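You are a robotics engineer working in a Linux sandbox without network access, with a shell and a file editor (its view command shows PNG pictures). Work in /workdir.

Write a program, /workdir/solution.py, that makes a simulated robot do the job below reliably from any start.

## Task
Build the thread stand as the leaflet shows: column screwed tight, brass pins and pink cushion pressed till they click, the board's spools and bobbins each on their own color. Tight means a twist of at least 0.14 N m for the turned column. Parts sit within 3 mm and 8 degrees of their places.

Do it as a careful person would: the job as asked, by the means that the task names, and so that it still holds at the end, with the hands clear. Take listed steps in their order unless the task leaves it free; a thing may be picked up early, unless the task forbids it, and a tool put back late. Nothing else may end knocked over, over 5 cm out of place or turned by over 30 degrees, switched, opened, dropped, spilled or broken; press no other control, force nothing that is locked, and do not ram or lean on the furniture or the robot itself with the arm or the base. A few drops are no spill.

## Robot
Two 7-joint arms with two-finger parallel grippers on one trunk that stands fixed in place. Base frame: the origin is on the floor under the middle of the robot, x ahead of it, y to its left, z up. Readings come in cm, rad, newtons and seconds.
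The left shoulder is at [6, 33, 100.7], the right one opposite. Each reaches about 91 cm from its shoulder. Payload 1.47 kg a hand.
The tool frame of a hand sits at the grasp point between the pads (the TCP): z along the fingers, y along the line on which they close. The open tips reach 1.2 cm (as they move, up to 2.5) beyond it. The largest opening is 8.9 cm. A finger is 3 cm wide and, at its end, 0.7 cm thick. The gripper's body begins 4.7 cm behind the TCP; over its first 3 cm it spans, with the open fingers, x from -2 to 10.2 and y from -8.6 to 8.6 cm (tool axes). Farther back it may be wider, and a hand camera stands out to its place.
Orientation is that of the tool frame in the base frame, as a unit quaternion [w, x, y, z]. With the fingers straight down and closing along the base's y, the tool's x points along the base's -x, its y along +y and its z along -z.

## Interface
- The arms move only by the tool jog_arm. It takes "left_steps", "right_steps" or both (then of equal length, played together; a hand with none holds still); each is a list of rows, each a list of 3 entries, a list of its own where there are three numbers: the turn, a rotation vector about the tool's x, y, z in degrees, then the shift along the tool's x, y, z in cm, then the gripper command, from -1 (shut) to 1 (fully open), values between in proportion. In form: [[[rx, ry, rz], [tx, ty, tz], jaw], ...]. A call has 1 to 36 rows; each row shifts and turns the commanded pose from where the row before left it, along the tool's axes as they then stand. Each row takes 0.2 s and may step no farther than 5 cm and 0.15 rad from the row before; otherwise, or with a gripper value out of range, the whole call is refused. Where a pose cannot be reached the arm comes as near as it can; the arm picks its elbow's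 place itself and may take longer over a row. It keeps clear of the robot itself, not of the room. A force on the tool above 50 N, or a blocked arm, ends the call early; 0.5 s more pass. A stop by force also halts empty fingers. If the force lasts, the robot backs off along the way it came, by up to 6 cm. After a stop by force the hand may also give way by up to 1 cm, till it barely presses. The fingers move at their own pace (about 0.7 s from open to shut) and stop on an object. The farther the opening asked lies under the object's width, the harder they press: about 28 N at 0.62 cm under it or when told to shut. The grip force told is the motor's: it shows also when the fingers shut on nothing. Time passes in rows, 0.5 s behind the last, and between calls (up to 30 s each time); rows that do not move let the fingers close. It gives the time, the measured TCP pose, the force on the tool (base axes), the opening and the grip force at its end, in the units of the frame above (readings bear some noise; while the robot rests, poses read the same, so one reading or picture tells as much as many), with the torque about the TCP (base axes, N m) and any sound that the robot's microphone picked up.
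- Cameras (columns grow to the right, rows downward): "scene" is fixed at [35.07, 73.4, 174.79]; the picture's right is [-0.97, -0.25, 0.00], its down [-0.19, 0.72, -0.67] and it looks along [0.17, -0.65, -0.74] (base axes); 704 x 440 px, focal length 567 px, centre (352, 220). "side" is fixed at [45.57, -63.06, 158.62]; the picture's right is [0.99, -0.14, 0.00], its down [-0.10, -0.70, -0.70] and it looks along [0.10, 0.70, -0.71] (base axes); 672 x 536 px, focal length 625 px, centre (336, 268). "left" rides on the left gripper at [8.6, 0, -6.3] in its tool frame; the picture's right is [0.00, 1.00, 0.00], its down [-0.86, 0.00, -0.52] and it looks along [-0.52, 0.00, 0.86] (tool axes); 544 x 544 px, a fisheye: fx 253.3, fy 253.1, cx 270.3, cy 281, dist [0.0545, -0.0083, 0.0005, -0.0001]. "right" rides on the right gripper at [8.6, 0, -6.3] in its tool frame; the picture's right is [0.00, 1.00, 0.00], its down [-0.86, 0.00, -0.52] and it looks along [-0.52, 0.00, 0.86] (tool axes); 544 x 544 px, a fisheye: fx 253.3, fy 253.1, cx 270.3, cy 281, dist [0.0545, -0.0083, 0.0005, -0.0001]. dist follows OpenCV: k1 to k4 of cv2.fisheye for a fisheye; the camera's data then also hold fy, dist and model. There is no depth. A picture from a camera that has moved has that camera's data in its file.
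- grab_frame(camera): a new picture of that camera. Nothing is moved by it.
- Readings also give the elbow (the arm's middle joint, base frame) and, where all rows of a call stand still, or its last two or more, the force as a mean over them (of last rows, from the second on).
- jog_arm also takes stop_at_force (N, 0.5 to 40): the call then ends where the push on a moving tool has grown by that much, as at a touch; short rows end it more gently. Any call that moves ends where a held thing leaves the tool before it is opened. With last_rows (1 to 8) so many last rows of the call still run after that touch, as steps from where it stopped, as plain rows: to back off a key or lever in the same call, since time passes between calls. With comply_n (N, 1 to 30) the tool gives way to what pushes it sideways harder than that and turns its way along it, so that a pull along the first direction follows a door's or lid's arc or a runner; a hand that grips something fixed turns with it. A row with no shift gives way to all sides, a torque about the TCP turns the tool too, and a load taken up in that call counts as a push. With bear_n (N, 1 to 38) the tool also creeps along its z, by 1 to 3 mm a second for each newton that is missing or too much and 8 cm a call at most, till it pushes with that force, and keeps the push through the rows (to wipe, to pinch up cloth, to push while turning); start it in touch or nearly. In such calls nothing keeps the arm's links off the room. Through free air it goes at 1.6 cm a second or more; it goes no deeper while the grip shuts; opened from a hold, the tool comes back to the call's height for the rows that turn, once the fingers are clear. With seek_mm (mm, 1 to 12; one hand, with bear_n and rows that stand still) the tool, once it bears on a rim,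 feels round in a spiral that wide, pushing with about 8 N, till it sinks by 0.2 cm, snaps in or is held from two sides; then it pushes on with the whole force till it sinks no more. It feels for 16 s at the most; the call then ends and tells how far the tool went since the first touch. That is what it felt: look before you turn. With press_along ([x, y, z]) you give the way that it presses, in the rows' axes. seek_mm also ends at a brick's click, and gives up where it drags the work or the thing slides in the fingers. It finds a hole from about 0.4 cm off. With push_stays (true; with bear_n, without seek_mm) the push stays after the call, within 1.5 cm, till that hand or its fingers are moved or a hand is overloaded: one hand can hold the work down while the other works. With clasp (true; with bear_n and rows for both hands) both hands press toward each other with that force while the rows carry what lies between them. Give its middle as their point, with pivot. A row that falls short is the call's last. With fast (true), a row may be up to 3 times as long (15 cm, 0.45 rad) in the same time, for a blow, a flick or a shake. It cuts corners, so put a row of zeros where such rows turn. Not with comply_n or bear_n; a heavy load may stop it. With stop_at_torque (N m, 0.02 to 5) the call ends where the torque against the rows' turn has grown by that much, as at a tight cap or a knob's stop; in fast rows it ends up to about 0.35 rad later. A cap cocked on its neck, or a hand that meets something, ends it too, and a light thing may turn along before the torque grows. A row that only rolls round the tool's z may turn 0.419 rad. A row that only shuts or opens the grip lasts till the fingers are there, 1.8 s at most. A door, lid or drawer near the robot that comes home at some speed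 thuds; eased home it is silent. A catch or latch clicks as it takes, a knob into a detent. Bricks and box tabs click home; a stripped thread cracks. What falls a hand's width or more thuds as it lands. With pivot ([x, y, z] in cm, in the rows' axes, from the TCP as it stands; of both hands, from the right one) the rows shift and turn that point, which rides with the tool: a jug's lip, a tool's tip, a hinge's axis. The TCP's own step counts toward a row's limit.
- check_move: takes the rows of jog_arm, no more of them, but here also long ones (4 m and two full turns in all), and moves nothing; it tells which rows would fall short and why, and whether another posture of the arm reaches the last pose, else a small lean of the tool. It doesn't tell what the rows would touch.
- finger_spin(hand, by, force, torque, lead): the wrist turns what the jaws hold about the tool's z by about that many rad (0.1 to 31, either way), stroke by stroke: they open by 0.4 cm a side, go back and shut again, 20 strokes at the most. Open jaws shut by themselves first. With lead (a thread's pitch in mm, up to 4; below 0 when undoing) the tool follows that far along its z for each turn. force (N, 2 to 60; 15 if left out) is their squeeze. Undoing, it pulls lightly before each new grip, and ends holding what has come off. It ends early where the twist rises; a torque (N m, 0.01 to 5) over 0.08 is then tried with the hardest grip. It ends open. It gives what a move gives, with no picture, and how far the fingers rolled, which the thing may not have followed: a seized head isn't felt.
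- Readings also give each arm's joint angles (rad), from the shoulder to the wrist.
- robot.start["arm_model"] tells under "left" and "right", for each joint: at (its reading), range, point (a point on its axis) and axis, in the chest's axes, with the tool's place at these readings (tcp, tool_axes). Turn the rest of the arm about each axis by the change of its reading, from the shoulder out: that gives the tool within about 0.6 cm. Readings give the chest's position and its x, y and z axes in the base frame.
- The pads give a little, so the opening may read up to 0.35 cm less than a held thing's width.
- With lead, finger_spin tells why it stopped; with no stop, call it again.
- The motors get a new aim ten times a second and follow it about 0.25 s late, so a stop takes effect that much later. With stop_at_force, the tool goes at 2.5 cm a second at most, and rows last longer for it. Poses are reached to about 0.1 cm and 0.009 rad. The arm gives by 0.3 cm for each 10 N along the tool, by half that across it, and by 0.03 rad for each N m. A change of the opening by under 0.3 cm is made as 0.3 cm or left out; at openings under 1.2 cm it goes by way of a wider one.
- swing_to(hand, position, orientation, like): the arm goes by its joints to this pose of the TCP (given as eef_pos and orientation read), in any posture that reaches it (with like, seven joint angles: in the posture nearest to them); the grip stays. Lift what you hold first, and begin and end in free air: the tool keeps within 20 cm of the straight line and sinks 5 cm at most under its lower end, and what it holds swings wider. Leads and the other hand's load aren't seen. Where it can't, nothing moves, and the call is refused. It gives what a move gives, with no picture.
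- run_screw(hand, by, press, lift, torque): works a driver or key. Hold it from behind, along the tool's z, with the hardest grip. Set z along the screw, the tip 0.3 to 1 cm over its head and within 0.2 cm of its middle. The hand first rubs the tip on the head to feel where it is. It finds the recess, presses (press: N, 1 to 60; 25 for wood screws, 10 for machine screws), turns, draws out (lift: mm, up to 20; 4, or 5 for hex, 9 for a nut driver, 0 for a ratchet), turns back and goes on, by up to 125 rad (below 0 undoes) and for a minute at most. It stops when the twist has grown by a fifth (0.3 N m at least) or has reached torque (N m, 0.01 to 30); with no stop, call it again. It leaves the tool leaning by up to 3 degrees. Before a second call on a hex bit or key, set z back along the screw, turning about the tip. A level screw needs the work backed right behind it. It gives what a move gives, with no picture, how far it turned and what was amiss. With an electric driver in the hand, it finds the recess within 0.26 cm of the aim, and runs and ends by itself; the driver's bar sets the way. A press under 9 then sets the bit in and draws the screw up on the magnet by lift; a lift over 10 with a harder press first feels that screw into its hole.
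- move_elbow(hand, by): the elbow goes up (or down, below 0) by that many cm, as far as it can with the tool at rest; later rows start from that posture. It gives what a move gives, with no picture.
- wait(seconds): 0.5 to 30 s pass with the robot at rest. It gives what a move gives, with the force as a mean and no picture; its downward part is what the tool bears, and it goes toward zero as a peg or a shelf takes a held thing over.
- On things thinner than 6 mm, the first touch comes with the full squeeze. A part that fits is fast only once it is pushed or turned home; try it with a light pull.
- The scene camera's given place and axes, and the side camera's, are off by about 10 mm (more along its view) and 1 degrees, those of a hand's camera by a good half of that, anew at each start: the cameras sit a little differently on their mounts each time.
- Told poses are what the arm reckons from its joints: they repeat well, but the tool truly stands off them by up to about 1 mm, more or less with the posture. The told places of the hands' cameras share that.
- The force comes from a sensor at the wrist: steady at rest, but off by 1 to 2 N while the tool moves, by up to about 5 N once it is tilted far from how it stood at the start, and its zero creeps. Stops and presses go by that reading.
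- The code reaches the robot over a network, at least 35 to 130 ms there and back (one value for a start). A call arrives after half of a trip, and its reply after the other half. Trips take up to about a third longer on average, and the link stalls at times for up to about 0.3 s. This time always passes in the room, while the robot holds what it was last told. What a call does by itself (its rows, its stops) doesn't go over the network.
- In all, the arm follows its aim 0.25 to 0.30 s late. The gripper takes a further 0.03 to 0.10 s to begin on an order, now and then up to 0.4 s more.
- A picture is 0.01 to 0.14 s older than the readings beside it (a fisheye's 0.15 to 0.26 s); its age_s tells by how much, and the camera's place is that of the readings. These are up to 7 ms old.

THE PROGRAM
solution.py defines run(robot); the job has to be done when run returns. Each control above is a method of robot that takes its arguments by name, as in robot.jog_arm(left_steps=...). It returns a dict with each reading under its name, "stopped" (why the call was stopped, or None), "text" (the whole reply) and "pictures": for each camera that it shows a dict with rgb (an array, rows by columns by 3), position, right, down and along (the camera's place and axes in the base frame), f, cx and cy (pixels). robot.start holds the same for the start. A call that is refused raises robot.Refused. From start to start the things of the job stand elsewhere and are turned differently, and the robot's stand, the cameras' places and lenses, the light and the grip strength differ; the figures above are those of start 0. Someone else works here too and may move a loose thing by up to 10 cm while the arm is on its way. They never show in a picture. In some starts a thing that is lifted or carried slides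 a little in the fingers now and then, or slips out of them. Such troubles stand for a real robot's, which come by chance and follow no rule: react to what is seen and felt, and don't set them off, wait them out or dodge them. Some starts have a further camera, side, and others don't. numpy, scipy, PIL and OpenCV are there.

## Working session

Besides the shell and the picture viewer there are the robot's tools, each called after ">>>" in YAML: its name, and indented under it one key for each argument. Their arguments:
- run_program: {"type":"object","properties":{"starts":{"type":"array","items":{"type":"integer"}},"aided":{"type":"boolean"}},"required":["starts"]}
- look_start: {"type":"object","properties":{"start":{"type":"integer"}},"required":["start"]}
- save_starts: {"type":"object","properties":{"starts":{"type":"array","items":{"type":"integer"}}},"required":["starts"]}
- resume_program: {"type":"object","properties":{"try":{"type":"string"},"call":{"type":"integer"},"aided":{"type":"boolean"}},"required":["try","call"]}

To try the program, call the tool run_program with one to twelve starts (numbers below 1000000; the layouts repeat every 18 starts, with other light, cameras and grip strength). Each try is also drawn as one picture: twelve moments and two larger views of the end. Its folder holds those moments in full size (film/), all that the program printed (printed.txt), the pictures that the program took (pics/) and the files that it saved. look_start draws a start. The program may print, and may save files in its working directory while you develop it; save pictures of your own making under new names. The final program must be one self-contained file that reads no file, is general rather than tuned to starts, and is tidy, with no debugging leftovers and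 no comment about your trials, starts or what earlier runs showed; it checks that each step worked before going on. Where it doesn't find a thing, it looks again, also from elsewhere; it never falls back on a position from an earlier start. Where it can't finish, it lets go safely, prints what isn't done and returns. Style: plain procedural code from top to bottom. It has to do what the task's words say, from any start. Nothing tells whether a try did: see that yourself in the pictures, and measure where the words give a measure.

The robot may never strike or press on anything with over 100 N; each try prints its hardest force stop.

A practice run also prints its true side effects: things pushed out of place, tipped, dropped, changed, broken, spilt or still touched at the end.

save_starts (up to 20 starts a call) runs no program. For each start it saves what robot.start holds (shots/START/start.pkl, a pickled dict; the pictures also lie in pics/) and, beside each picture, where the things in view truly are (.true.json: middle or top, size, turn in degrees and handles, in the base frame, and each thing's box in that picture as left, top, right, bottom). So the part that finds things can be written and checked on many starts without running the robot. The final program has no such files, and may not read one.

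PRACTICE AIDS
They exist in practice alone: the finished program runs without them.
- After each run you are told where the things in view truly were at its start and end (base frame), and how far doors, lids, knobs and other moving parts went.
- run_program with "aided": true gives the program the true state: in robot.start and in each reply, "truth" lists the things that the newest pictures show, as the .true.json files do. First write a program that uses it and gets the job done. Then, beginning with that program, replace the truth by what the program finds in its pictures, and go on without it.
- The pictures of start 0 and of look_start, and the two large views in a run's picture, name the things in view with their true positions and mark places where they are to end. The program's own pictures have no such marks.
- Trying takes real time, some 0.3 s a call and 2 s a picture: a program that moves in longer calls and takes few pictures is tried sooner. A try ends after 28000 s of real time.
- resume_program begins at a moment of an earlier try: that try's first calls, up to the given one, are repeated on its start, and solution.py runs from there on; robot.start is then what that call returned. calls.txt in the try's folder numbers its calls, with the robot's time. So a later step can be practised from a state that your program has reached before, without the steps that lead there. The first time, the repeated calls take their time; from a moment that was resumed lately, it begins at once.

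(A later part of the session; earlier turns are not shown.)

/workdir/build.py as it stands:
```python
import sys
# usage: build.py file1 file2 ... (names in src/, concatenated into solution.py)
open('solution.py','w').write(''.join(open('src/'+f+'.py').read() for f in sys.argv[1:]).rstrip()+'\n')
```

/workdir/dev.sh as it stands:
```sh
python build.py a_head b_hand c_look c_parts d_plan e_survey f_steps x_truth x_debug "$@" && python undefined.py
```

>>> run_program:
  starts: [142,143,144,145,146,147,148,149,150,151,152,153]

```text
start 142: the program ran to its end; ended at 993 s after 518 calls; force stops 0; side effects: none; picture: runs/042_start142/film.png
truly, at the start (base frame, cm): green wooden spool middle [68.3, 13.0, 88.9], turned 172.0 degrees; green plastic bobbin middle [73.7, 18.1, 87.5], turned -162.0 degrees; red wooden spool middle [54.4, 24.7, 88.9], turned 126.0 degrees; red plastic bobbin middle [67.0, -17.2, 87.5], turned 146.0 degrees; blue wooden spool middle [66.4, 18.2, 88.9], turned 92.0 degrees; blue plastic bobbin middle [65.7, 6.3, 87.5], turned -135.0 degrees; yellow wooden spool middle [59.7, 13.1, 88.9], turned -133.0 degrees; yellow plastic bobbin middle [72.5, 22.4, 87.5], turned 144.0 degrees; cushion collar middle [67.2, -27.6, 87.7], turned 1.0 degrees; turned column middle [61.5, -20.1, 88.3], turned -170.0 degrees; brass pin middle [58.2, -18.5, 90.7], turned -90.0 degrees; brass pin middle [58.2, -23.3, 90.7], turned -90.0 degrees; brass pin middle [58.2, -28.1, 90.7], turned -90.0 degrees; brass pin middle [58.2, -32.9, 90.7], turned -90.0 degrees; pink cushion top middle [64.8, -37.3, 88.9], turned 5.0 degrees
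truly, at the end (base frame, cm): green wooden spool middle [68.1, -10.1, 90.9], turned 157.0 degrees; green plastic bobbin middle [68.1, -10.2, 93.5], turned 175.0 degrees; red wooden spool middle [60.0, -1.9, 90.9], turned 105.0 degrees; red plastic bobbin middle [60.0, -1.8, 93.5], turned 154.0 degrees; blue wooden spool middle [68.2, -2.0, 90.9], turned 47.0 degrees; blue plastic bobbin middle [68.2, -1.9, 93.5], turned -142.0 degrees; yellow wooden spool middle [59.8, -10.0, 90.9], turned -150.0 degrees; yellow plastic bobbin middle [59.8, -10.0, 93.5], turned 121.0 degrees; cushion collar middle [64.0, -6.0, 98.2], turned 24.0 degrees; turned column middle [64.0, -6.0, 94.0], turned -150.0 degrees; brass pin middle [68.1, -10.2, 91.5], turned -37.0 degrees; brass pin middle [60.0, -1.9, 91.5], turned -105.0 degrees; brass pin middle [59.9, -10.1, 91.5], turned -74.0 degrees; brass pin middle [68.2, -2.0, 91.5], turned -44.0 degrees; pink cushion top middle [64.0, -6.0, 100.0], turned 34.0 degrees
Twist on the column: 0.20 N m.
The thread stand is built.

start 143: the program ran to its end; ended at 1122 s after 607 calls; force stops 0; side effects: none; picture: runs/042_start143/film.png
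truly, at the start (base frame, cm): green wooden spool middle [49.4, 21.7, 88.9], turned 48.0 degrees; green plastic bobbin middle [60.3, 16.5, 87.5], turned -157.0 degrees; red wooden spool middle [73.7, 24.4, 88.0], turned 45.0 degrees; red plastic bobbin middle [47.5, -14.2, 86.9], turned 86.0 degrees; blue wooden spool middle [64.9, 29.0, 88.9], turned -25.0 degrees; blue plastic bobbin middle [73.5, 30.6, 86.6], turned 18.0 degrees; yellow wooden spool middle [45.9, 2.7, 87.5], turned -90.0 degrees; yellow plastic bobbin middle [60.5, 23.7, 87.5], turned 80.0 degrees; cushion collar middle [48.0, -21.5, 87.4], turned -1.0 degrees; turned column middle [64.4, 11.1, 88.3], turned -22.0 degrees; brass pin middle [53.2, -13.5, 90.7], turned -90.0 degrees; brass pin middle [53.2, -18.3, 90.7], turned -90.0 degrees; brass pin middle [53.2, -23.1, 90.7], turned -90.0 degrees; brass pin middle [53.2, -27.9, 90.7], turned -90.0 degrees; pink cushion top middle [60.5, -23.8, 88.9], turned 43.0 degrees; thread stand base middle [59.0, -1.0, 88.5], turned -90.0 degrees
truly, at the end (base frame, cm): green wooden spool middle [63.1, -5.1, 90.9], turned 78.0 degrees; green plastic bobbin middle [63.1, -5.1, 93.5], turned -172.0 degrees; red wooden spool middle [55.0, 3.1, 90.9], turned 23.0 degrees; red plastic bobbin middle [54.9, 3.1, 93.5], turned 150.0 degrees; blue wooden spool middle [63.2, 3.0, 90.9], turned -11.0 degrees; blue plastic bobbin middle [63.2, 3.1, 93.5], turned 2.0 degrees; yellow wooden spool middle [54.9, -5.1, 90.9], turned 105.0 degrees; yellow plastic bobbin middle [54.9, -5.1, 93.5], turned 73.0 degrees; cushion collar middle [59.0, -1.0, 98.2], turned 18.0 degrees; turned column middle [59.0, -1.0, 94.0], turned 38.0 degrees; brass pin middle [54.9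, -5.1, 91.5], turned -82.0 degrees; brass pin middle [63.2, 3.0, 91.5], turned -75.0 degrees; brass pin middle [63.0, -5.2, 91.5], turned -104.0 degrees; brass pin middle [55.0, 3.1, 91.5], turned -89.0 degrees; pink cushion top middle [59.0, -1.0, 100.0], turned 66.0 degrees
Twist on the column: 0.22 N m.
The thread stand is built.

start 144: the program ran to its end; ended at 997 s after 510 calls; force stops 0; side effects: none; picture: runs/042_start144/film.png
truly, at the start (base frame, cm): green wooden spool middle [65.0, 20.0, 88.9], turned -103.0 degrees; green plastic bobbin middle [72.3, 27.8, 86.6], turned -14.0 degrees; red wooden spool middle [56.4, 36.1, 87.5], turned 177.0 degrees; red plastic bobbin middle [57.2, -15.4, 87.5], turned -61.0 degrees; blue wooden spool middle [53.8, 24.4, 88.9], turned 176.0 degrees; blue plastic bobbin middle [59.3, 10.4, 87.5], turned 39.0 degrees; yellow wooden spool middle [53.6, 16.7, 88.9], turned 145.0 degrees; yellow plastic bobbin middle [73.0, 22.3, 86.9], turned -90.0 degrees; cushion collar middle [62.0, -28.2, 87.7], turned 138.0 degrees; turned column middle [48.5, -11.1, 88.0], turned -43.0 degrees; brass pin middle [53.2, -13.5, 90.7], turned -90.0 degrees; brass pin middle [53.2, -18.3, 90.7], turned -90.0 degrees; brass pin middle [53.2, -23.1, 90.7], turned -90.0 degrees; brass pin middle [53.2, -27.9, 90.7], turned -90.0 degrees; pink cushion top middle [70.1, -28.1, 88.9], turned -10.0 degrees; thread stand base middle [59.0, -1.0, 88.5], turned -90.0 degrees
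truly, at the end (base frame, cm): green wooden spool middle [63.1, -5.0, 90.9], turned -86.0 degrees; green plastic bobbin middle [63.1, -5.1, 93.5], turned -33.0 degrees; red wooden spool middle [54.9, 3.2, 90.9], turned 170.0 degrees; red plastic bobbin middle [55.0, 3.2, 93.5], turned -53.0 degrees; blue wooden spool middle [63.1, 3.0, 90.9], turned -155.0 degrees; blue plastic bobbin middle [63.2, 3.0, 93.5], turned 32.0 degrees; yellow wooden spool middle [54.9, -5.0, 90.9], turned 176.0 degrees; yellow plastic bobbin middle [54.8, -5.1, 93.5], turned 128.0 degrees; cushion collar middle [59.0, -0.9, 98.2], turned 161.0 degrees; turned column middle [59.0, -1.0, 94.0], turned 19.0 degrees; brass pin middle [54.9, -5.0, 91.6], turned -82.0 degrees; brass pin middle [63.1, 3.1, 91.5], turned -67.0 degrees; brass pin middle [63.1, -5.1, 91.5], turned -104.0 degrees; brass pin middle [54.9, 3.2, 91.5], turned -90.0 degrees; pink cushion top middle [59.0, -1.0, 100.0], turned 36.0 degrees
Twist on the column: 0.23 N m.
The thread stand is built.

start 145: the program ran to its end; ended at 1081 s after 574 calls; force stops 0; side effects: none; picture: runs/042_start145/film.png
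truly, at the start (base frame, cm): green wooden spool middle [78.7, 24.9, 87.5], turned 87.0 degrees; green plastic bobbin middle [70.5, 9.3, 87.5], turned -159.0 degrees; red wooden spool middle [54.6, 22.4, 88.9], turned 151.0 degrees; red plastic bobbin middle [69.1, 13.8, 87.5], turned -52.0 degrees; blue wooden spool middle [54.9, 12.3, 88.9], turned -158.0 degrees; blue plastic bobbin middle [65.4, 3.1, 87.5], turned 18.0 degrees; yellow wooden spool middle [54.4, 3.4, 88.9], turned 3.0 degrees; yellow plastic bobbin middle [74.6, 19.7, 87.5], turned -94.0 degrees; cushion collar middle [64.5, -30.5, 87.7], turned -50.0 degrees; turned column middle [67.2, -22.2, 88.3], turned -111.0 degrees; brass pin middle [58.2, -18.5, 90.7], turned -90.0 degrees; brass pin middle [58.2, -23.3, 90.7], turned -90.0 degrees; brass pin middle [58.2, -28.1, 90.7], turned -90.0 degrees; brass pin middle [58.2, -32.9, 90.7], turned -90.0 degrees; pink cushion top middle [78.4, -34.2, 88.5], turned 22.0 degrees
truly, at the end (base frame, cm): green wooden spool middle [68.1, -10.1, 90.9], turned -157.0 degrees; green plastic bobbin middle [68.1, -10.2, 93.5], turned -175.0 degrees; red wooden spool middle [60.0, -1.9, 90.9], turned 128.0 degrees; red plastic bobbin middle [60.0, -1.8, 93.5], turned -68.0 degrees; blue wooden spool middle [68.3, -2.0, 90.9], turned 164.0 degrees; blue plastic bobbin middle [68.1, -1.9, 93.5], turned -30.0 degrees; yellow wooden spool middle [59.9, -10.0, 90.9], turned 16.0 degrees; yellow plastic bobbin middle [59.9, -10.0, 93.5], turned -116.0 degrees; cushion collar middle [63.9, -6.0, 98.2], turned -26.0 degrees; turned column middle [64.0, -6.0, 94.0], turned -153.0 degrees; brass pin middle [68.0, -10.1, 91.5], turned -38.0 degrees; brass pin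 middle [60.0, -1.8, 91.5], turned -105.0 degrees; brass pin middle [59.8, -10.0, 91.5], turned -75.0 degrees; brass pin middle [68.2, -1.9, 91.5], turned -53.0 degrees; pink cushion top middle [64.0, -6.0, 100.0], turned 82.0 degrees
Twist on the column: 0.23 N m.
The thread stand is built.

start 146: the program ran to its end; ended at 1064 s after 578 calls; force stops 0; side effects: none; picture: runs/042_start146/film.png
truly, at the start (base frame, cm): green wooden spool middle [56.8, 16.4, 88.9], turned 38.0 degrees; green plastic bobbin middle [65.6, -7.6, 87.5], turned -1.0 degrees; red wooden spool middle [54.9, 35.8, 88.9], turned -139.0 degrees; red plastic bobbin middle [53.6, -8.4, 87.1], turned 5.0 degrees; blue wooden spool middle [61.5, 30.5, 88.9], turned 160.0 degrees; blue plastic bobbin middle [74.9, 32.0, 87.5], turned -103.0 degrees; yellow wooden spool middle [54.3, 29.7, 88.9], turned 132.0 degrees; yellow plastic bobbin middle [63.9, 19.1, 87.5], turned -32.0 degrees; cushion collar middle [65.6, -15.6, 87.7], turned -180.0 degrees; turned column middle [61.8, -28.1, 88.3], turned -99.0 degrees; brass pin middle [58.2, -8.5, 90.7], turned -90.0 degrees; brass pin middle [58.2, -13.3, 90.7], turned -90.0 degrees; brass pin middle [58.2, -18.1, 90.7], turned -90.0 degrees; brass pin middle [58.2, -22.9, 90.7], turned -90.0 degrees; pink cushion top middle [70.8, -27.1, 88.9], turned 65.0 degrees; thread stand base middle [64.0, 4.0, 88.5], turned -90.0 degrees
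truly, at the end (base frame, cm): green wooden spool middle [68.0, -0.3, 90.9], turned 71.0 degrees; green plastic bobbin middle [68.0, -0.2, 93.5], turned 6.0 degrees; red wooden spool middle [60.1, 8.2, 90.9], turned -172.0 degrees; red plastic bobbin middle [60.0, 8.3, 93.5], turned 13.0 degrees; blue wooden spool middle [68.3, 8.1, 90.9], turned 77.0 degrees; blue plastic bobbin middle [68.2, 8.0, 93.5], turned -119.0 degrees; yellow wooden spool middle [59.8, 0.0, 90.9], turned 147.0 degrees; yellow plastic bobbin middle [59.8, 0.0, 93.5], turned -44.0 degrees; cushion collar middle [64.0, 4.0, 98.2], turned -165.0 degrees; turned column middle [64.0, 4.0, 94.0], turned -149.0 degrees; brass pin middle [60.0, 8.2, 91.5], turned -75.0 degrees; brass pin middle [68.0, -0.2, 91.5], turned -82.0 degrees; brass pin middle [68.2, 8.0, 91.5], turned -113.0 degrees; brass pin middle [59.8, 0.0, 91.5], turned -67.0 degrees; pink cushion top middle [64.0, 4.0, 100.0], turned 95.0 degrees
Twist on the column: 0.21 N m.
The thread stand is built.

start 147: the program ran to its end; ended at 1131 s after 610 calls; force stops 0; side effects: none; picture: runs/042_start147/film.png
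truly, at the start (base frame, cm): green wooden spool middle [63.2, 35.6, 87.5], turned -174.0 degrees; green plastic bobbin middle [53.5, 2.3, 87.1], turned 8.0 degrees; red wooden spool middle [55.4, 27.8, 88.9], turned -10.0 degrees; red plastic bobbin middle [62.1, -10.9, 87.5], turned -95.0 degrees; blue wooden spool middle [63.5, 11.0, 88.9], turned -108.0 degrees; blue plastic bobbin middle [63.0, 18.2, 87.5], turned 111.0 degrees; yellow wooden spool middle [79.4, 27.6, 87.5], turned -101.0 degrees; yellow plastic bobbin middle [54.4, 21.4, 87.5], turned 111.0 degrees; cushion collar middle [77.9, -29.9, 87.4], turned -79.0 degrees; turned column middle [67.4, 16.3, 88.3], turned -92.0 degrees; brass pin middle [58.2, -13.5, 90.7], turned -90.0 degrees; brass pin middle [58.2, -18.3, 90.7], turned -90.0 degrees; brass pin middle [58.2, -23.1, 90.7], turned -90.0 degrees; brass pin middle [58.2, -27.9, 90.7], turned -90.0 degrees; pink cushion top middle [69.3, -20.5, 88.9], turned 177.0 degrees; thread stand base middle [64.0, -1.0, 88.5], turned -90.0 degrees
truly, at the end (base frame, cm): green wooden spool middle [68.1, -5.3, 90.9], turned -105.0 degrees; green plastic bobbin middle [68.0, -5.3, 93.5], turned -85.0 degrees; red wooden spool middle [60.0, 3.2, 90.9], turned -32.0 degrees; red plastic bobbin middle [60.0, 3.2, 93.5], turned -5.0 degrees; blue wooden spool middle [68.2, 3.0, 90.9], turned -153.0 degrees; blue plastic bobbin middle [68.2, 3.0, 93.5], turned 110.0 degrees; yellow wooden spool middle [59.8, -5.0, 90.9], turned 76.0 degrees; yellow plastic bobbin middle [59.8, -5.1, 93.5], turned 96.0 degrees; cushion collar middle [64.0, -1.0, 98.2], turned -48.0 degrees; turned column middle [64.0, -1.0, 94.0], turned -18.0 degrees; brass pin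 middle [60.0, 3.2, 91.5], turned -105.0 degrees; brass pin middle [68.2, 3.0, 91.5], turned -67.0 degrees; brass pin middle [68.0, -5.2, 91.5], turned -38.0 degrees; brass pin middle [59.8, -5.1, 91.5], turned -67.0 degrees; pink cushion top middle [64.0, -1.0, 100.0], turned -167.0 degrees
Twist on the column: 0.23 N m.
The thread stand is built.

start 148: the program ran to its end; ended at 1074 s after 585 calls; force stops 0; side effects: none; picture: runs/042_start148/film.png
truly, at the start (base frame, cm): green wooden spool middle [66.6, 24.0, 88.9], turned -97.0 degrees; green plastic bobbin middle [57.0, 9.0, 87.5], turned -5.0 degrees; red wooden spool middle [69.5, 17.4, 88.9], turned -14.0 degrees; red plastic bobbin middle [53.1, 30.4, 86.6], turned -6.0 degrees; blue wooden spool middle [79.8, 26.5, 87.5], turned -89.0 degrees; blue plastic bobbin middle [54.7, 24.4, 87.5], turned 123.0 degrees; yellow wooden spool middle [71.1, 12.0, 88.9], turned 148.0 degrees; yellow plastic bobbin middle [53.2, -6.4, 86.6], turned 66.0 degrees; cushion collar middle [66.1, -33.4, 87.7], turned 172.0 degrees; turned column middle [61.3, -21.6, 88.3], turned -9.0 degrees; brass pin middle [58.2, -13.5, 90.7], turned -90.0 degrees; brass pin middle [58.2, -18.3, 90.7], turned -90.0 degrees; brass pin middle [58.2, -23.1, 90.7], turned -90.0 degrees; brass pin middle [58.2, -27.9, 90.7], turned -90.0 degrees; pink cushion top middle [78.4, -29.5, 88.5], turned -102.0 degrees
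truly, at the end (base frame, cm): green wooden spool middle [68.0, -5.1, 90.9], turned -52.0 degrees; green plastic bobbin middle [68.1, -5.1, 93.5], turned -114.0 degrees; red wooden spool middle [60.1, 3.2, 90.9], turned -25.0 degrees; red plastic bobbin middle [60.0, 3.2, 93.5], turned -28.0 degrees; blue wooden spool middle [68.2, 3.0, 90.9], turned 15.0 degrees; blue plastic bobbin middle [68.2, 3.0, 93.5], turned 76.0 degrees; yellow wooden spool middle [59.8, -4.9, 90.9], turned -173.0 degrees; yellow plastic bobbin middle [59.8, -5.0, 93.5], turned 23.0 degrees; cushion collar middle [64.0, -1.0, 98.2], turned 160.0 degrees; turned column middle [64.0, -1.0, 94.0], turned -137.0 degrees; brass pin middle [60.0, 3.2, 91.5], turned -105.0 degrees; brass pin middle [68.2, 3.1, 91.5], turned -67.0 degrees; brass pin middle [68.1, -5.1, 91.5], turned -37.0 degrees; brass pin middle [59.8, -5.0, 91.5], turned -68.0 degrees; pink cushion top middle [64.0, -1.0, 100.0], turned -49.0 degrees
Twist on the column: 0.24 N m.
The thread stand is built.

start 149: the program ran to its end; ended at 963 s after 501 calls; force stops 0; side effects: none; picture: runs/042_start149/film.png
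truly, at the start (base frame, cm): green wooden spool middle [57.0, 36.2, 88.9], turned -145.0 degrees; green plastic bobbin middle [48.3, 3.2, 87.0], turned -43.0 degrees; red wooden spool middle [63.6, 40.5, 87.5], turned 166.0 degrees; red plastic bobbin middle [68.0, 28.7, 87.5], turned -116.0 degrees; blue wooden spool middle [59.0, 28.0, 88.9], turned 44.0 degrees; blue plastic bobbin middle [53.9, 23.3, 87.5], turned 39.0 degrees; yellow wooden spool middle [51.0, 36.3, 88.9], turned 85.0 degrees; yellow plastic bobbin middle [47.3, 22.2, 86.9], turned -97.0 degrees; cushion collar middle [58.8, -16.4, 87.7], turned 119.0 degrees; turned column middle [57.8, -24.6, 88.3], turned -35.0 degrees; brass pin middle [53.2, -8.5, 90.7], turned -90.0 degrees; brass pin middle [53.2, -13.3, 90.7], turned -90.0 degrees; brass pin middle [53.2, -18.1, 90.7], turned -90.0 degrees; brass pin middle [53.2, -22.9, 90.7], turned -90.0 degrees; pink cushion top middle [69.6, -23.6, 88.9], turned -8.0 degrees; thread stand base middle [59.0, 4.0, 88.5], turned -90.0 degrees
truly, at the end (base frame, cm): green wooden spool middle [63.1, -0.2, 90.9], turned -159.0 degrees; green plastic bobbin middle [63.1, -0.1, 93.5], turned 148.0 degrees; red wooden spool middle [54.9, 8.1, 90.9], turned 69.0 degrees; red plastic bobbin middle [55.0, 8.1, 93.5], turned -138.0 degrees; blue wooden spool middle [63.2, 8.0, 90.9], turned 58.0 degrees; blue plastic bobbin middle [63.1, 8.0, 93.5], turned 32.0 degrees; yellow wooden spool middle [54.9, 0.1, 90.9], turned 100.0 degrees; yellow plastic bobbin middle [54.9, 0.0, 93.5], turned -173.0 degrees; cushion collar middle [58.9, 4.0, 98.2], turned 134.0 degrees; turned column middle [59.0, 4.0, 94.0], turned 45.0 degrees; brass pin middle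 [63.2, 8.0, 91.5], turned -45.0 degrees; brass pin middle [63.0, -0.2, 91.5], turned -83.0 degrees; brass pin middle [55.0, 8.2, 91.5], turned -105.0 degrees; brass pin middle [54.8, 0.0, 91.5], turned -67.0 degrees; pink cushion top middle [59.0, 4.0, 100.0], turned 7.0 degrees
Twist on the column: 0.21 N m.
The thread stand is built.

start 150: the program ran to its end; ended at 939 s after 508 calls; force stops 0; side effects: none; picture: runs/042_start150/film.png
truly, at the start (base frame, cm): green wooden spool middle [69.8, 5.1, 88.9], turned -18.0 degrees; green plastic bobbin middle [63.2, 10.9, 87.5], turned -36.0 degrees; red wooden spool middle [70.7, 22.7, 88.9], turned 171.0 degrees; red plastic bobbin middle [52.5, -6.5, 86.6], turned -77.0 degrees; blue wooden spool middle [57.0, 10.0, 88.9], turned -22.0 degrees; blue plastic bobbin middle [52.8, 24.9, 86.6], turned 100.0 degrees; yellow wooden spool middle [63.0, 4.9, 88.9], turned 103.0 degrees; yellow plastic bobbin middle [55.0, 5.1, 87.5], turned -34.0 degrees; cushion collar middle [67.5, -35.0, 87.7], turned 61.0 degrees; turned column middle [62.1, -26.4, 88.3], turned -13.0 degrees; brass pin middle [58.2, -18.5, 90.7], turned -90.0 degrees; brass pin middle [58.2, -23.3, 90.7], turned -90.0 degrees; brass pin middle [58.2, -28.1, 90.7], turned -90.0 degrees; brass pin middle [58.2, -32.9, 90.7], turned -90.0 degrees; pink cushion top middle [75.9, -38.6, 88.9], turned 48.0 degrees
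truly, at the end (base frame, cm): green wooden spool middle [68.0, -10.3, 90.9], turned 12.0 degrees; green plastic bobbin middle [68.0, -10.2, 93.5], turned -56.0 degrees; red wooden spool middle [60.0, -1.9, 90.9], turned 148.0 degrees; red plastic bobbin middle [60.0, -1.8, 93.5], turned 30.0 degrees; blue wooden spool middle [68.3, -2.0, 90.9], turned -62.0 degrees; blue plastic bobbin middle [68.2, -2.0, 93.5], turned -169.0 degrees; yellow wooden spool middle [59.8, -9.9, 90.9], turned 89.0 degrees; yellow plastic bobbin middle [59.9, -9.9, 93.5], turned -49.0 degrees; cushion collar middle [64.0, -6.0, 98.2], turned 91.0 degrees; turned column middle [64.0, -6.0, 94.0], turned 179.0 degrees; brass pin middle [68.0, -10.2, 91.5], turned -38.0 degrees; brass pin middle [60.0, -1.8, 91.5], turned -105.0 degrees; brass pin middle [59.8, -10.0, 91.5], turned -75.0 degrees; brass pin middle [68.2, -2.0, 91.5], turned -52.0 degrees; pink cushion top middle [64.0, -6.0, 100.0], turned 78.0 degrees
Twist on the column: 0.21 N m.
The thread stand is built.

start 151: the program ran to its end; ended at 1103 s after 593 calls; force stops 0; side effects: none; picture: runs/042_start151/film.png
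truly, at the start (base frame, cm): green wooden spool middle [60.9, 21.1, 88.9], turned 76.0 degrees; green plastic bobbin middle [51.3, 20.4, 87.5], turned -31.0 degrees; red wooden spool middle [55.0, 36.7, 88.9], turned -2.0 degrees; red plastic bobbin middle [49.3, 12.8, 87.5], turned 140.0 degrees; blue wooden spool middle [72.9, 37.5, 88.0], turned 97.0 degrees; blue plastic bobbin middle [59.5, 29.3, 87.5], turned -163.0 degrees; yellow wooden spool middle [46.5, 30.2, 87.5], turned -93.0 degrees; yellow plastic bobbin middle [64.4, 15.4, 87.5], turned 101.0 degrees; cushion collar middle [60.6, -17.4, 87.7], turned -162.0 degrees; turned column middle [46.9, -1.8, 87.7], turned 104.0 degrees; brass pin middle [53.2, -8.5, 90.7], turned -90.0 degrees; brass pin middle [53.2, -13.3, 90.7], turned -90.0 degrees; brass pin middle [53.2, -18.1, 90.7], turned -90.0 degrees; brass pin middle [53.2, -22.9, 90.7], turned -90.0 degrees; pink cushion top middle [51.9, -30.2, 88.6], turned 102.0 degrees; thread stand base middle [59.0, 4.0, 88.5], turned -90.0 degrees
truly, at the end (base frame, cm): green wooden spool middle [63.1, -0.1, 90.9], turned 75.0 degrees; green plastic bobbin middle [63.0, -0.2, 93.5], turned 70.0 degrees; red wooden spool middle [55.0, 8.2, 90.9], turned -30.0 degrees; red plastic bobbin middle [54.9, 8.2, 93.5], turned 148.0 degrees; blue wooden spool middle [63.1, 8.0, 90.9], turned 96.0 degrees; blue plastic bobbin middle [63.2, 8.0, 93.5], turned 178.0 degrees; yellow wooden spool middle [54.7, -0.1, 90.9], turned 77.0 degrees; yellow plastic bobbin middle [54.8, -0.1, 93.5], turned 80.0 degrees; cushion collar middle [59.0, 4.0, 98.2], turned -140.0 degrees; turned column middle [59.0, 4.0, 94.0], turned 36.0 degrees; brass pin middle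 [63.1, 8.0, 91.5], turned -45.0 degrees; brass pin middle [54.8, 0.0, 91.6], turned -180.0 degrees; brass pin middle [63.0, -0.2, 91.5], turned -105.0 degrees; brass pin middle [54.9, 8.2, 91.5], turned -105.0 degrees; pink cushion top middle [59.0, 4.0, 100.0], turned 140.0 degrees
Twist on the column: 0.24 N m.
The thread stand is built.

start 152: the program ran to its end; ended at 984 s after 501 calls; force stops 0; side effects: none; picture: runs/042_start152/film.png
truly, at the start (base frame, cm): green wooden spool middle [74.9, 30.1, 87.5], turned -104.0 degrees; green plastic bobbin middle [57.9, 11.6, 87.5], turned 79.0 degrees; red wooden spool middle [45.9, 30.6, 87.5], turned -84.0 degrees; red plastic bobbin middle [67.6, 29.5, 87.5], turned -30.0 degrees; blue wooden spool middle [55.2, 30.3, 88.9], turned -99.0 degrees; blue plastic bobbin middle [59.6, 28.3, 87.5], turned 167.0 degrees; yellow wooden spool middle [57.5, 20.0, 88.9], turned -47.0 degrees; yellow plastic bobbin middle [48.4, 21.1, 87.0], turned 26.0 degrees; cushion collar middle [48.0, -32.1, 87.4], turned 6.0 degrees; turned column middle [65.2, -15.2, 88.3], turned -173.0 degrees; brass pin middle [53.2, -13.5, 90.7], turned -90.0 degrees; brass pin middle [53.2, -18.3, 90.7], turned -90.0 degrees; brass pin middle [53.2, -23.1, 90.7], turned -90.0 degrees; brass pin middle [53.2, -27.9, 90.7], turned -90.0 degrees; pink cushion top middle [61.3, -33.4, 88.9], turned -118.0 degrees; thread stand base middle [59.0, -1.0, 88.5], turned -90.0 degrees
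truly, at the end (base frame, cm): green wooden spool middle [63.1, -5.1, 90.9], turned -153.0 degrees; green plastic bobbin middle [63.1, -5.1, 93.5], turned 56.0 degrees; red wooden spool middle [55.0, 3.2, 90.9], turned -175.0 degrees; red plastic bobbin middle [55.0, 3.1, 93.5], turned -44.0 degrees; blue wooden spool middle [63.2, 3.1, 90.9], turned -85.0 degrees; blue plastic bobbin middle [63.1, 3.0, 93.5], turned 143.0 degrees; yellow wooden spool middle [54.9, -5.0, 90.9], turned -27.0 degrees; yellow plastic bobbin middle [54.9, -5.0, 93.5], turned 30.0 degrees; cushion collar middle [59.0, -0.9, 98.2], turned 45.0 degrees; turned column middle [59.0, -1.0, 94.0], turned 178.0 degrees; brass pin middle [63.2, 3.1, 91.5], turned -45.0 degrees; brass pin middle [63.0, -5.1, 91.5], turned -105.0 degrees; brass pin middle [55.0, 3.2, 91.5], turned -105.0 degrees; brass pin middle [54.8, -5.0, 91.5], turned -68.0 degrees; pink cushion top middle [59.0, -1.0, 100.0], turned -88.0 degrees
Twist on the column: 0.23 N m.
The thread stand is built.

start 153: the program ran to its end; ended at 915 s after 468 calls; force stops 0; side effects: none; picture: runs/042_start153/film.png
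truly, at the start (base frame, cm): green wooden spool middle [78.0, 35.1, 88.4], turned -132.0 degrees; green plastic bobbin middle [53.4, 12.5, 87.1], turned -44.0 degrees; red wooden spool middle [55.6, 29.7, 88.9], turned 151.0 degrees; red plastic bobbin middle [60.5, 22.7, 87.5], turned 70.0 degrees; blue wooden spool middle [63.5, 14.9, 88.9], turned -117.0 degrees; blue plastic bobbin middle [56.0, 19.2, 87.5], turned -118.0 degrees; yellow wooden spool middle [61.4, 33.2, 88.9], turned -126.0 degrees; yellow plastic bobbin middle [78.2, 30.1, 86.6], turned -107.0 degrees; cushion collar middle [64.4, -8.5, 87.7], turned -165.0 degrees; turned column middle [75.1, -24.5, 88.3], turned -13.0 degrees; brass pin middle [58.2, -8.5, 90.7], turned -90.0 degrees; brass pin middle [58.2, -13.3, 90.7], turned -90.0 degrees; brass pin middle [58.2, -18.1, 90.7], turned -90.0 degrees; brass pin middle [58.2, -22.9, 90.7], turned -90.0 degrees; pink cushion top middle [67.0, -16.4, 88.9], turned 108.0 degrees; thread stand base middle [64.0, 4.0, 88.5], turned -90.0 degrees
truly, at the end (base frame, cm): green wooden spool middle [68.1, -0.1, 90.9], turned -84.0 degrees; green plastic bobbin middle [68.0, 0.0, 93.5], turned 79.0 degrees; red wooden spool middle [59.9, 8.1, 90.9], turned 127.0 degrees; red plastic bobbin middle [59.8, 8.1, 93.5], turned 54.0 degrees; blue wooden spool middle [68.2, 8.0, 90.9], turned -147.0 degrees; blue plastic bobbin middle [68.1, 8.1, 93.5], turned -126.0 degrees; yellow wooden spool middle [59.9, -0.1, 90.9], turned -111.0 degrees; yellow plastic bobbin middle [59.8, -0.1, 93.5], turned -130.0 degrees; cushion collar middle [64.0, 4.1, 98.2], turned -159.0 degrees; turned column middle [63.9, 4.0, 94.0], turned 76.0 degrees; brass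 pin middle [59.9, 8.1, 91.5], turned -76.0 degrees; brass pin middle [68.0, -0.1, 91.5], turned -83.0 degrees; brass pin middle [68.1, 8.1, 91.5], turned -113.0 degrees; brass pin middle [59.8, -0.1, 91.5], turned -67.0 degrees; pink cushion top middle [63.9, 4.0, 100.0], turned 123.0 degrees
Twist on the column: 0.20 N m.
The thread stand is built.
```

```bash
cd /workdir && cat slips.py cs.py; for s in 144 151; do echo == $s; python cs.py 042_start$s; done
```

```text
import glob,re
tot=0
for f in sorted(glob.glob('runs/*/log.txt')):
    run=f.split('/')[1]
    if int(run[:3])<15: continue
    tot+=1; last=None; out=[]
    for l in open(f):
        m=re.search(r'> pick plan.(\w+) ([a-z ]+?) -?\d',re.sub(r'\s+',' ',l))
        if m: last=m[2]
        if 'left the tool' in l:
            out.append('%s@%s:%s'%(last,l.split()[0],l.split()[3]))
    p=open(f.replace('log.txt','printed.txt')).read()
    print(run,'OK' if 'is built' in p else 'FAIL',out)
print(tot)
# compact view of calls.txt: runs of calls between pictures
import sys,glob,itertools,os
r='runs/'+sys.argv[1]; pics=sorted((os.path.basename(p)[:-4] for p in glob.glob(r+'/pics/*.png') if '/000_' not in p),key=lambda n:int(n.split('_')[0]))
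j=c=0; out=[]
for l in open(r+'/calls.txt'):
    n,t,_,k=l.split()[:4]
    if k=='grab_frame':
        p=pics.pop(0) if pics else '?_?'; out.append(('\n%s@%.0f j%d c%d '%(n,float(t),j,c) if j>5 or c>5 else '')+p.split('_')[0]+p.split('_')[1][0].upper()); j=c=0
    elif k=='check_move': c+=1
    else: j+=1
print(*out)
== 144
007L 010L 014L 018L 021L 
27@50 j7 c2 034L 038L 041L 044L 048L 054R 058R 062R 066R 069R 073R 076R 079R 083R 086R 093L 096L 100L 105L 108L 112L 117L 124L 
110@205 j7 c0 133L 140R 
165@329 j47 c1 196R 199R 202R 207R 
201@399 j23 c2 235R 
224@444 j20 c2 260R 
249@494 j22 c2 287R 
274@541 j21 c3 314L 
282@554 j6 c1 323L 
290@572 j7 c0 331L 337R 343R 
309@615 j7 c0 351R 362L 369L 
334@664 j7 c0 378L 381L 
345@682 j6 c1 389L 
353@700 j7 c0 398L 401L 407L 
376@746 j13 c0 422L 427R 434R 
395@784 j7 c0 442R 447L 454L 
415@819 j7 c0 463L 466L 
429@845 j9 c1 477L 480L 488L 
447@875 j7 c0 496L 499L 508L 511L 516R 523R 
481@943 j7 c0 531R 534R 542R
== 151
007L 010L 014L 018L 021L 
27@50 j7 c2 034L 038L 041L 044L 048L 054R 058R 062R 065R 069R 073R 076R 079R 083R 086R 093L 096L 100L 107R 115R 
102@195 j7 c0 124R 131R 135R 138R 145L 
176@355 j54 c1 209L 212L 215L 220L 
212@428 j22 c3 248R 
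237@476 j22 c2 275R 
262@526 j22 c2 302R 
319@613 j55 c1 362R 365R 368R 372R 375R 378R 381R 384R 387R 390R 393R 396R 401R 
390@728 j28 c5 436L 443L 
404@759 j7 c0 451L 454L 457L 466L 470L 477L 
437@828 j7 c0 486L 489L 495L 
454@863 j7 c0 503L 507L 513L 
471@897 j7 c0 521L 524L 531L 
489@926 j7 c0 540L 543L 549L 
506@956 j7 c0 557L 560L 
517@971 j6 c1 569L 
525@986 j7 c0 577L 580L 587L 
543@1012 j7 c0 595L 600R 607R 
563@1047 j8 c0 616R 619R 626R
```

View /workdir/runs/042_start151/film.png

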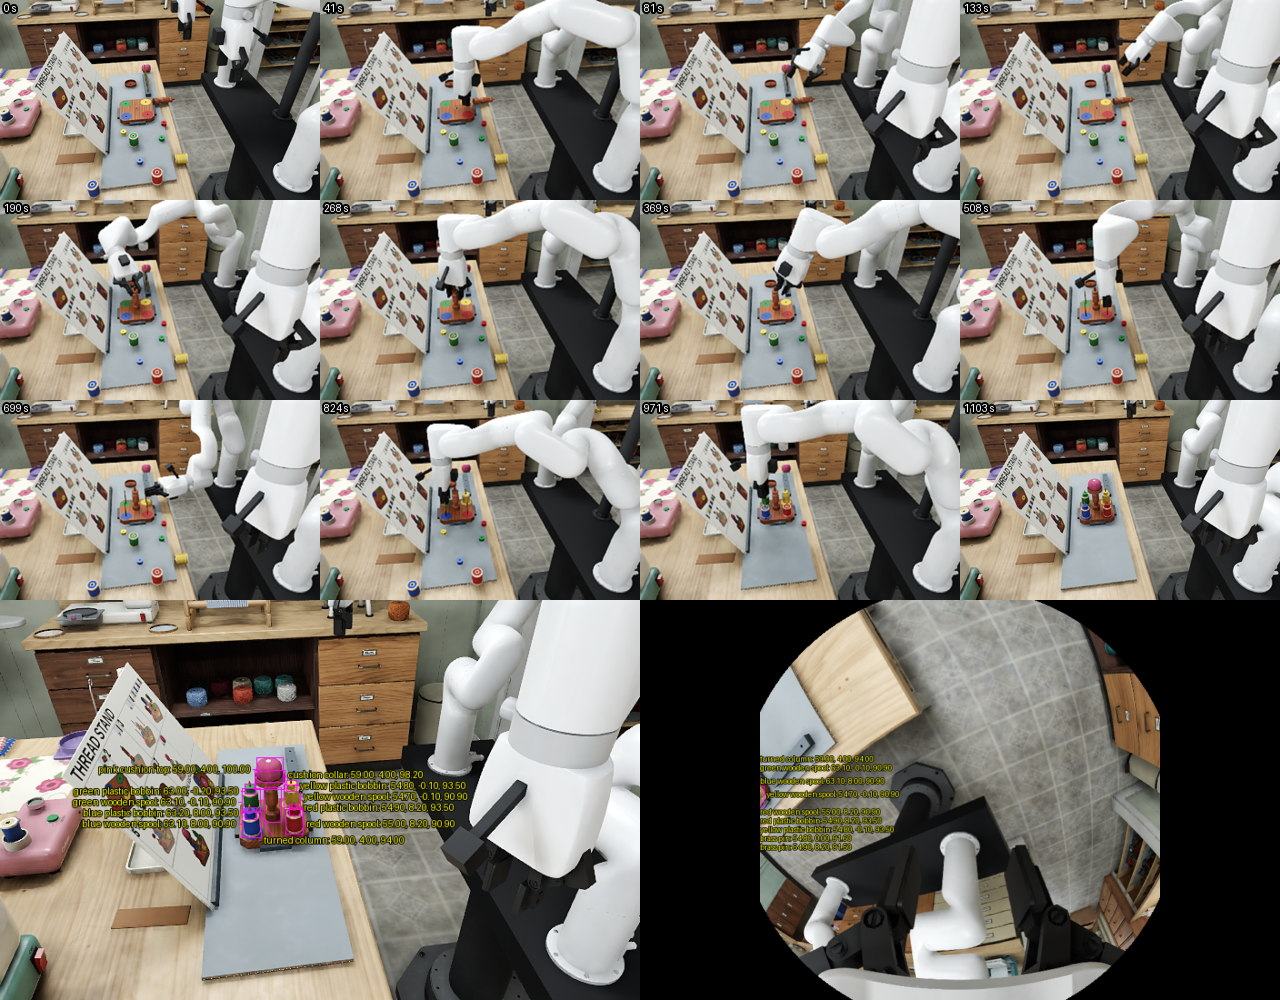

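```bash
cd /workdir && python - <<'E'
from PIL import Image
names=['302_right','381_right','384_right','387_right','396_right','401_right']
im=Image.new('RGB',(544*3,544*2))
for i,n in enumerate(names):
    im.paste(Image.open(f'runs/042_start151/pics/{n}.png').convert('RGB'),((i%3)*544,(i//3)*544))
im.save('v/s151.png')
E
sed -n 262,320p runs/042_start151/calls.txt | awk '{printf "%s:%s:%s ",$1,$2,substr($4,1,1)}'; echo; sed -n 355,392p runs/042_start151/calls.txt | awk '{printf "%s:%s:%s ",$1,$2,substr($4,1,1)}'; echo; grep -c "" runs/042_*/printed.txt; grep -n "def jog" -A32 src/b_hand.py
```

```text
262:525.7:g 263:528.6:j 264:529.8:j 265:531.9:j 266:532.1:c 267:537.7:j 268:538.9:j 269:540.8:j 270:542.0:j 271:543.7:j 272:545.0:j 273:546.7:j 274:547.9:j 275:549.7:j 276:550.9:j 277:552.7:j 278:553.9:j 279:555.6:j 280:556.9:j 281:558.7:j 282:559.9:j 283:561.6:j 284:563.0:j 285:564.2:j 286:566.0:j 287:567.3:j 288:568.5:j 289:570.4:j 290:571.7:j 291:573.0:j 292:574.8:j 293:576.1:j 294:577.3:j 295:579.3:j 296:580.6:j 297:581.9:j 298:583.9:j 299:585.1:j 300:587.0:j 301:588.8:j 302:590.6:j 303:592.3:j 304:593.7:j 305:595.1:j 306:596.6:j 307:598.0:j 308:599.4:j 309:600.9:j 310:602.3:j 311:603.7:j 312:605.1:j 313:606.6:j 314:608.0:j 315:609.4:j 316:610.6:j 317:611.6:j 318:613.2:j 319:613.4:g 320:613.5:c 
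355:667.0:j 356:667.1:g 357:669.4:j 358:670.3:j 359:671.2:j 360:672.5:j 361:673.5:j 362:675.6:j 363:675.9:c 364:680.9:j 365:682.1:j 366:686.3:j 367:687.6:j 368:689.2:j 369:690.7:j 370:691.9:j 371:693.8:j 372:695.6:j 373:697.4:j 374:699.0:j 375:700.4:j 376:701.9:j 377:703.1:j 378:703.9:j 379:704.9:j 380:706.3:j 381:707.5:c 382:713.7:j 383:713.8:c 384:715.8:j 385:721.8:s 386:721.9:c 387:723.9:j 388:724.1:c 389:727.9:j 390:728.0:g 391:730.4:j 392:731.6:j 
runs/042_start142/printed.txt:2
runs/042_start143/printed.txt:2
runs/042_start144/printed.txt:2
runs/042_start145/printed.txt:2
runs/042_start146/printed.txt:2
runs/042_start147/printed.txt:2
runs/042_start148/printed.txt:2
runs/042_start149/printed.txt:2
runs/042_start150/printed.txt:2
runs/042_start151/printed.txt:2
runs/042_start152/printed.txt:2
runs/042_start153/printed.txt:2
173:def jog(job, hand, rows, **options):
174-    """Plays rows; returns why they were stopped, or None."""
175-    rows = [piece for row in rows for piece in cut_up(*row)]
176-    for i in range(0, len(rows), 36):
177-        stopped = call(job, "jog_arm", **{hand + "_steps": rows[i:i + 36]}, **options)["stopped"]
178-        if stopped:
179-            return stopped
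180-    return None
181-
182-
183-def steady_force(job, hand):
184-    jog(job, hand, still_rows(job, hand, 3))
185-    return force_on(job, hand)
186-
187-
188-def shift(job, hand, offset, step=1.0, rest=0, **options):
189-    """Moves the tool along a straight line without turning it, then rests for so many rows."""
190-    count = max(1, int(np.ceil(np.linalg.norm(offset) / step)))
191-    row = [[0, 0, 0], (np.asarray(offset) @ pose_of(job, hand)[1] / count).tolist(), job["jaw"][hand]]
192-    return jog(job, hand, [row] * count + still_rows(job, hand, rest), **options)
193-
194-
195-def set_opening(job, hand, width):
196-    job["jaw"][hand] = float(np.clip(width / 4.44 - 1, -1, 1))
197-    jog(job, hand, still_rows(job, hand, 1))
198-
199-
200-def spread(waypoints, step, step_angle):
201-    """Coordinates along the straight stretches between waypoints, without the first."""
202-    coords = []
203-    for a, b in zip(waypoints, waypoints[1:]):
204-        distance = np.linalg.norm(b[:3] - a[:3])
205-        angle = np.linalg.norm(b[3:] - a[3:]) + distance / 40
```

View /workdir/v/s151.png

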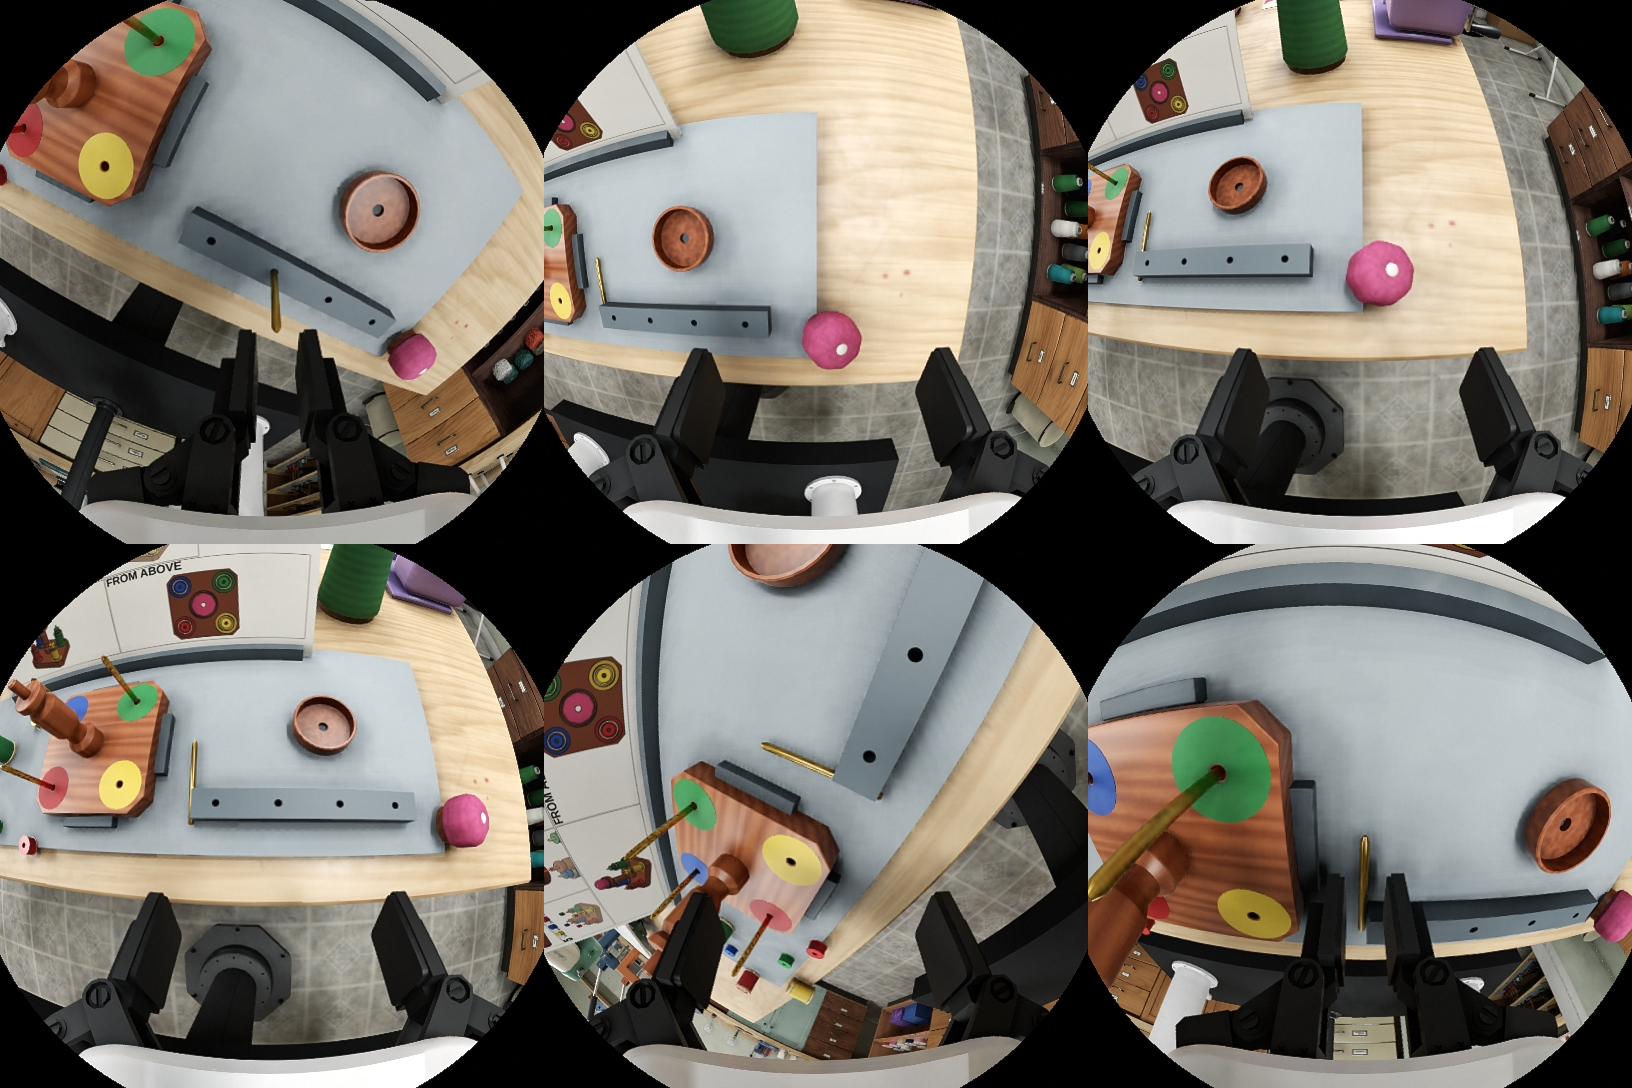

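```bash
cd /workdir && cat > src/x_column.py <<'E'

_ds=do_step
def do_step(job,kind):
    return _ds(job,kind) and kind!='pin'
E
bash dev.sh x_column; grep -c "on seat pin . False" runs/0[23]*/log.txt | grep -v ":0"
```

```text
runs/020_start0/log.txt:3
runs/022_start0/log.txt:2
runs/024_start11/log.txt:1
runs/024_start16/log.txt:2
runs/030_start0/log.txt:2
runs/030_start13/log.txt:3
runs/030_start4/log.txt:5
runs/030_start5/log.txt:2
runs/030_start8/log.txt:2
runs/030_start9/log.txt:2
runs/031_start1/log.txt:3
runs/031_start14/log.txt:4
runs/031_start17/log.txt:3
runs/031_start4/log.txt:4
runs/031_start6/log.txt:3
runs/031_start9/log.txt:3
runs/033_start1/log.txt:3
runs/033_start4/log.txt:3
runs/033_start6/log.txt:3
runs/033_start9/log.txt:5
```

>>> run_program:
  starts: [151]
  aided: true

```text
start 151: the program ran to its end; ended at 564 s after 282 calls; force stops 0; side effects: none; picture: runs/043_start151/film.png
truly, at the start (base frame, cm): green wooden spool middle [60.9, 21.1, 88.9], turned 76.0 degrees; green plastic bobbin middle [51.3, 20.4, 87.5], turned -31.0 degrees; red wooden spool middle [55.0, 36.7, 88.9], turned -2.0 degrees; red plastic bobbin middle [49.3, 12.8, 87.5], turned 140.0 degrees; blue wooden spool middle [72.9, 37.5, 88.0], turned 97.0 degrees; blue plastic bobbin middle [59.5, 29.3, 87.5], turned -163.0 degrees; yellow wooden spool middle [46.5, 30.2, 87.5], turned -93.0 degrees; yellow plastic bobbin middle [64.4, 15.4, 87.5], turned 101.0 degrees; cushion collar middle [60.6, -17.4, 87.7], turned -162.0 degrees; turned column middle [46.9, -1.8, 87.7], turned 104.0 degrees; brass pin middle [53.2, -8.5, 90.7], turned -90.0 degrees; brass pin middle [53.2, -13.3, 90.7], turned -90.0 degrees; brass pin middle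 [53.2, -18.1, 90.7], turned -90.0 degrees; brass pin middle [53.2, -22.9, 90.7], turned -90.0 degrees; pink cushion top middle [51.9, -30.2, 88.6], turned 102.0 degrees; thread stand base middle [59.0, 4.0, 88.5], turned -90.0 degrees
truly, at the end (base frame, cm): green wooden spool middle [60.9, 21.1, 88.9], turned 76.0 degrees; green plastic bobbin middle [51.3, 20.4, 87.5], turned -31.0 degrees; red wooden spool middle [55.0, 36.7, 88.9], turned -2.0 degrees; red plastic bobbin middle [49.3, 12.8, 87.5], turned 140.0 degrees; blue wooden spool middle [72.9, 37.5, 88.0], turned 97.0 degrees; blue plastic bobbin middle [59.5, 29.3, 87.5], turned -163.0 degrees; yellow wooden spool middle [46.5, 30.2, 87.5], turned -93.0 degrees; yellow plastic bobbin middle [64.4, 15.4, 87.5], turned 101.0 degrees; cushion collar middle [60.6, -17.4, 87.7], turned -162.0 degrees; turned column middle [59.0, 4.0, 94.0], turned 41.0 degrees; brass pin middle [63.2, 8.0, 91.5], turned -45.0 degrees; brass pin middle [54.8, 0.0, 91.5], turned -82.0 degrees; brass pin middle [63.0, -0.2, 91.5], turned -105.0 degrees; brass pin middle [55.0, 8.2, 91.5], turned -105.0 degrees; pink cushion top middle [51.9, -30.2, 88.6], turned 102.0 degrees
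Twist on the column: 0.22 N m.
Not done: cushion, yellow spool, red spool, green spool, blue spool, yellow bobbin, red bobbin, green bobbin, blue bobbin, collar.
```

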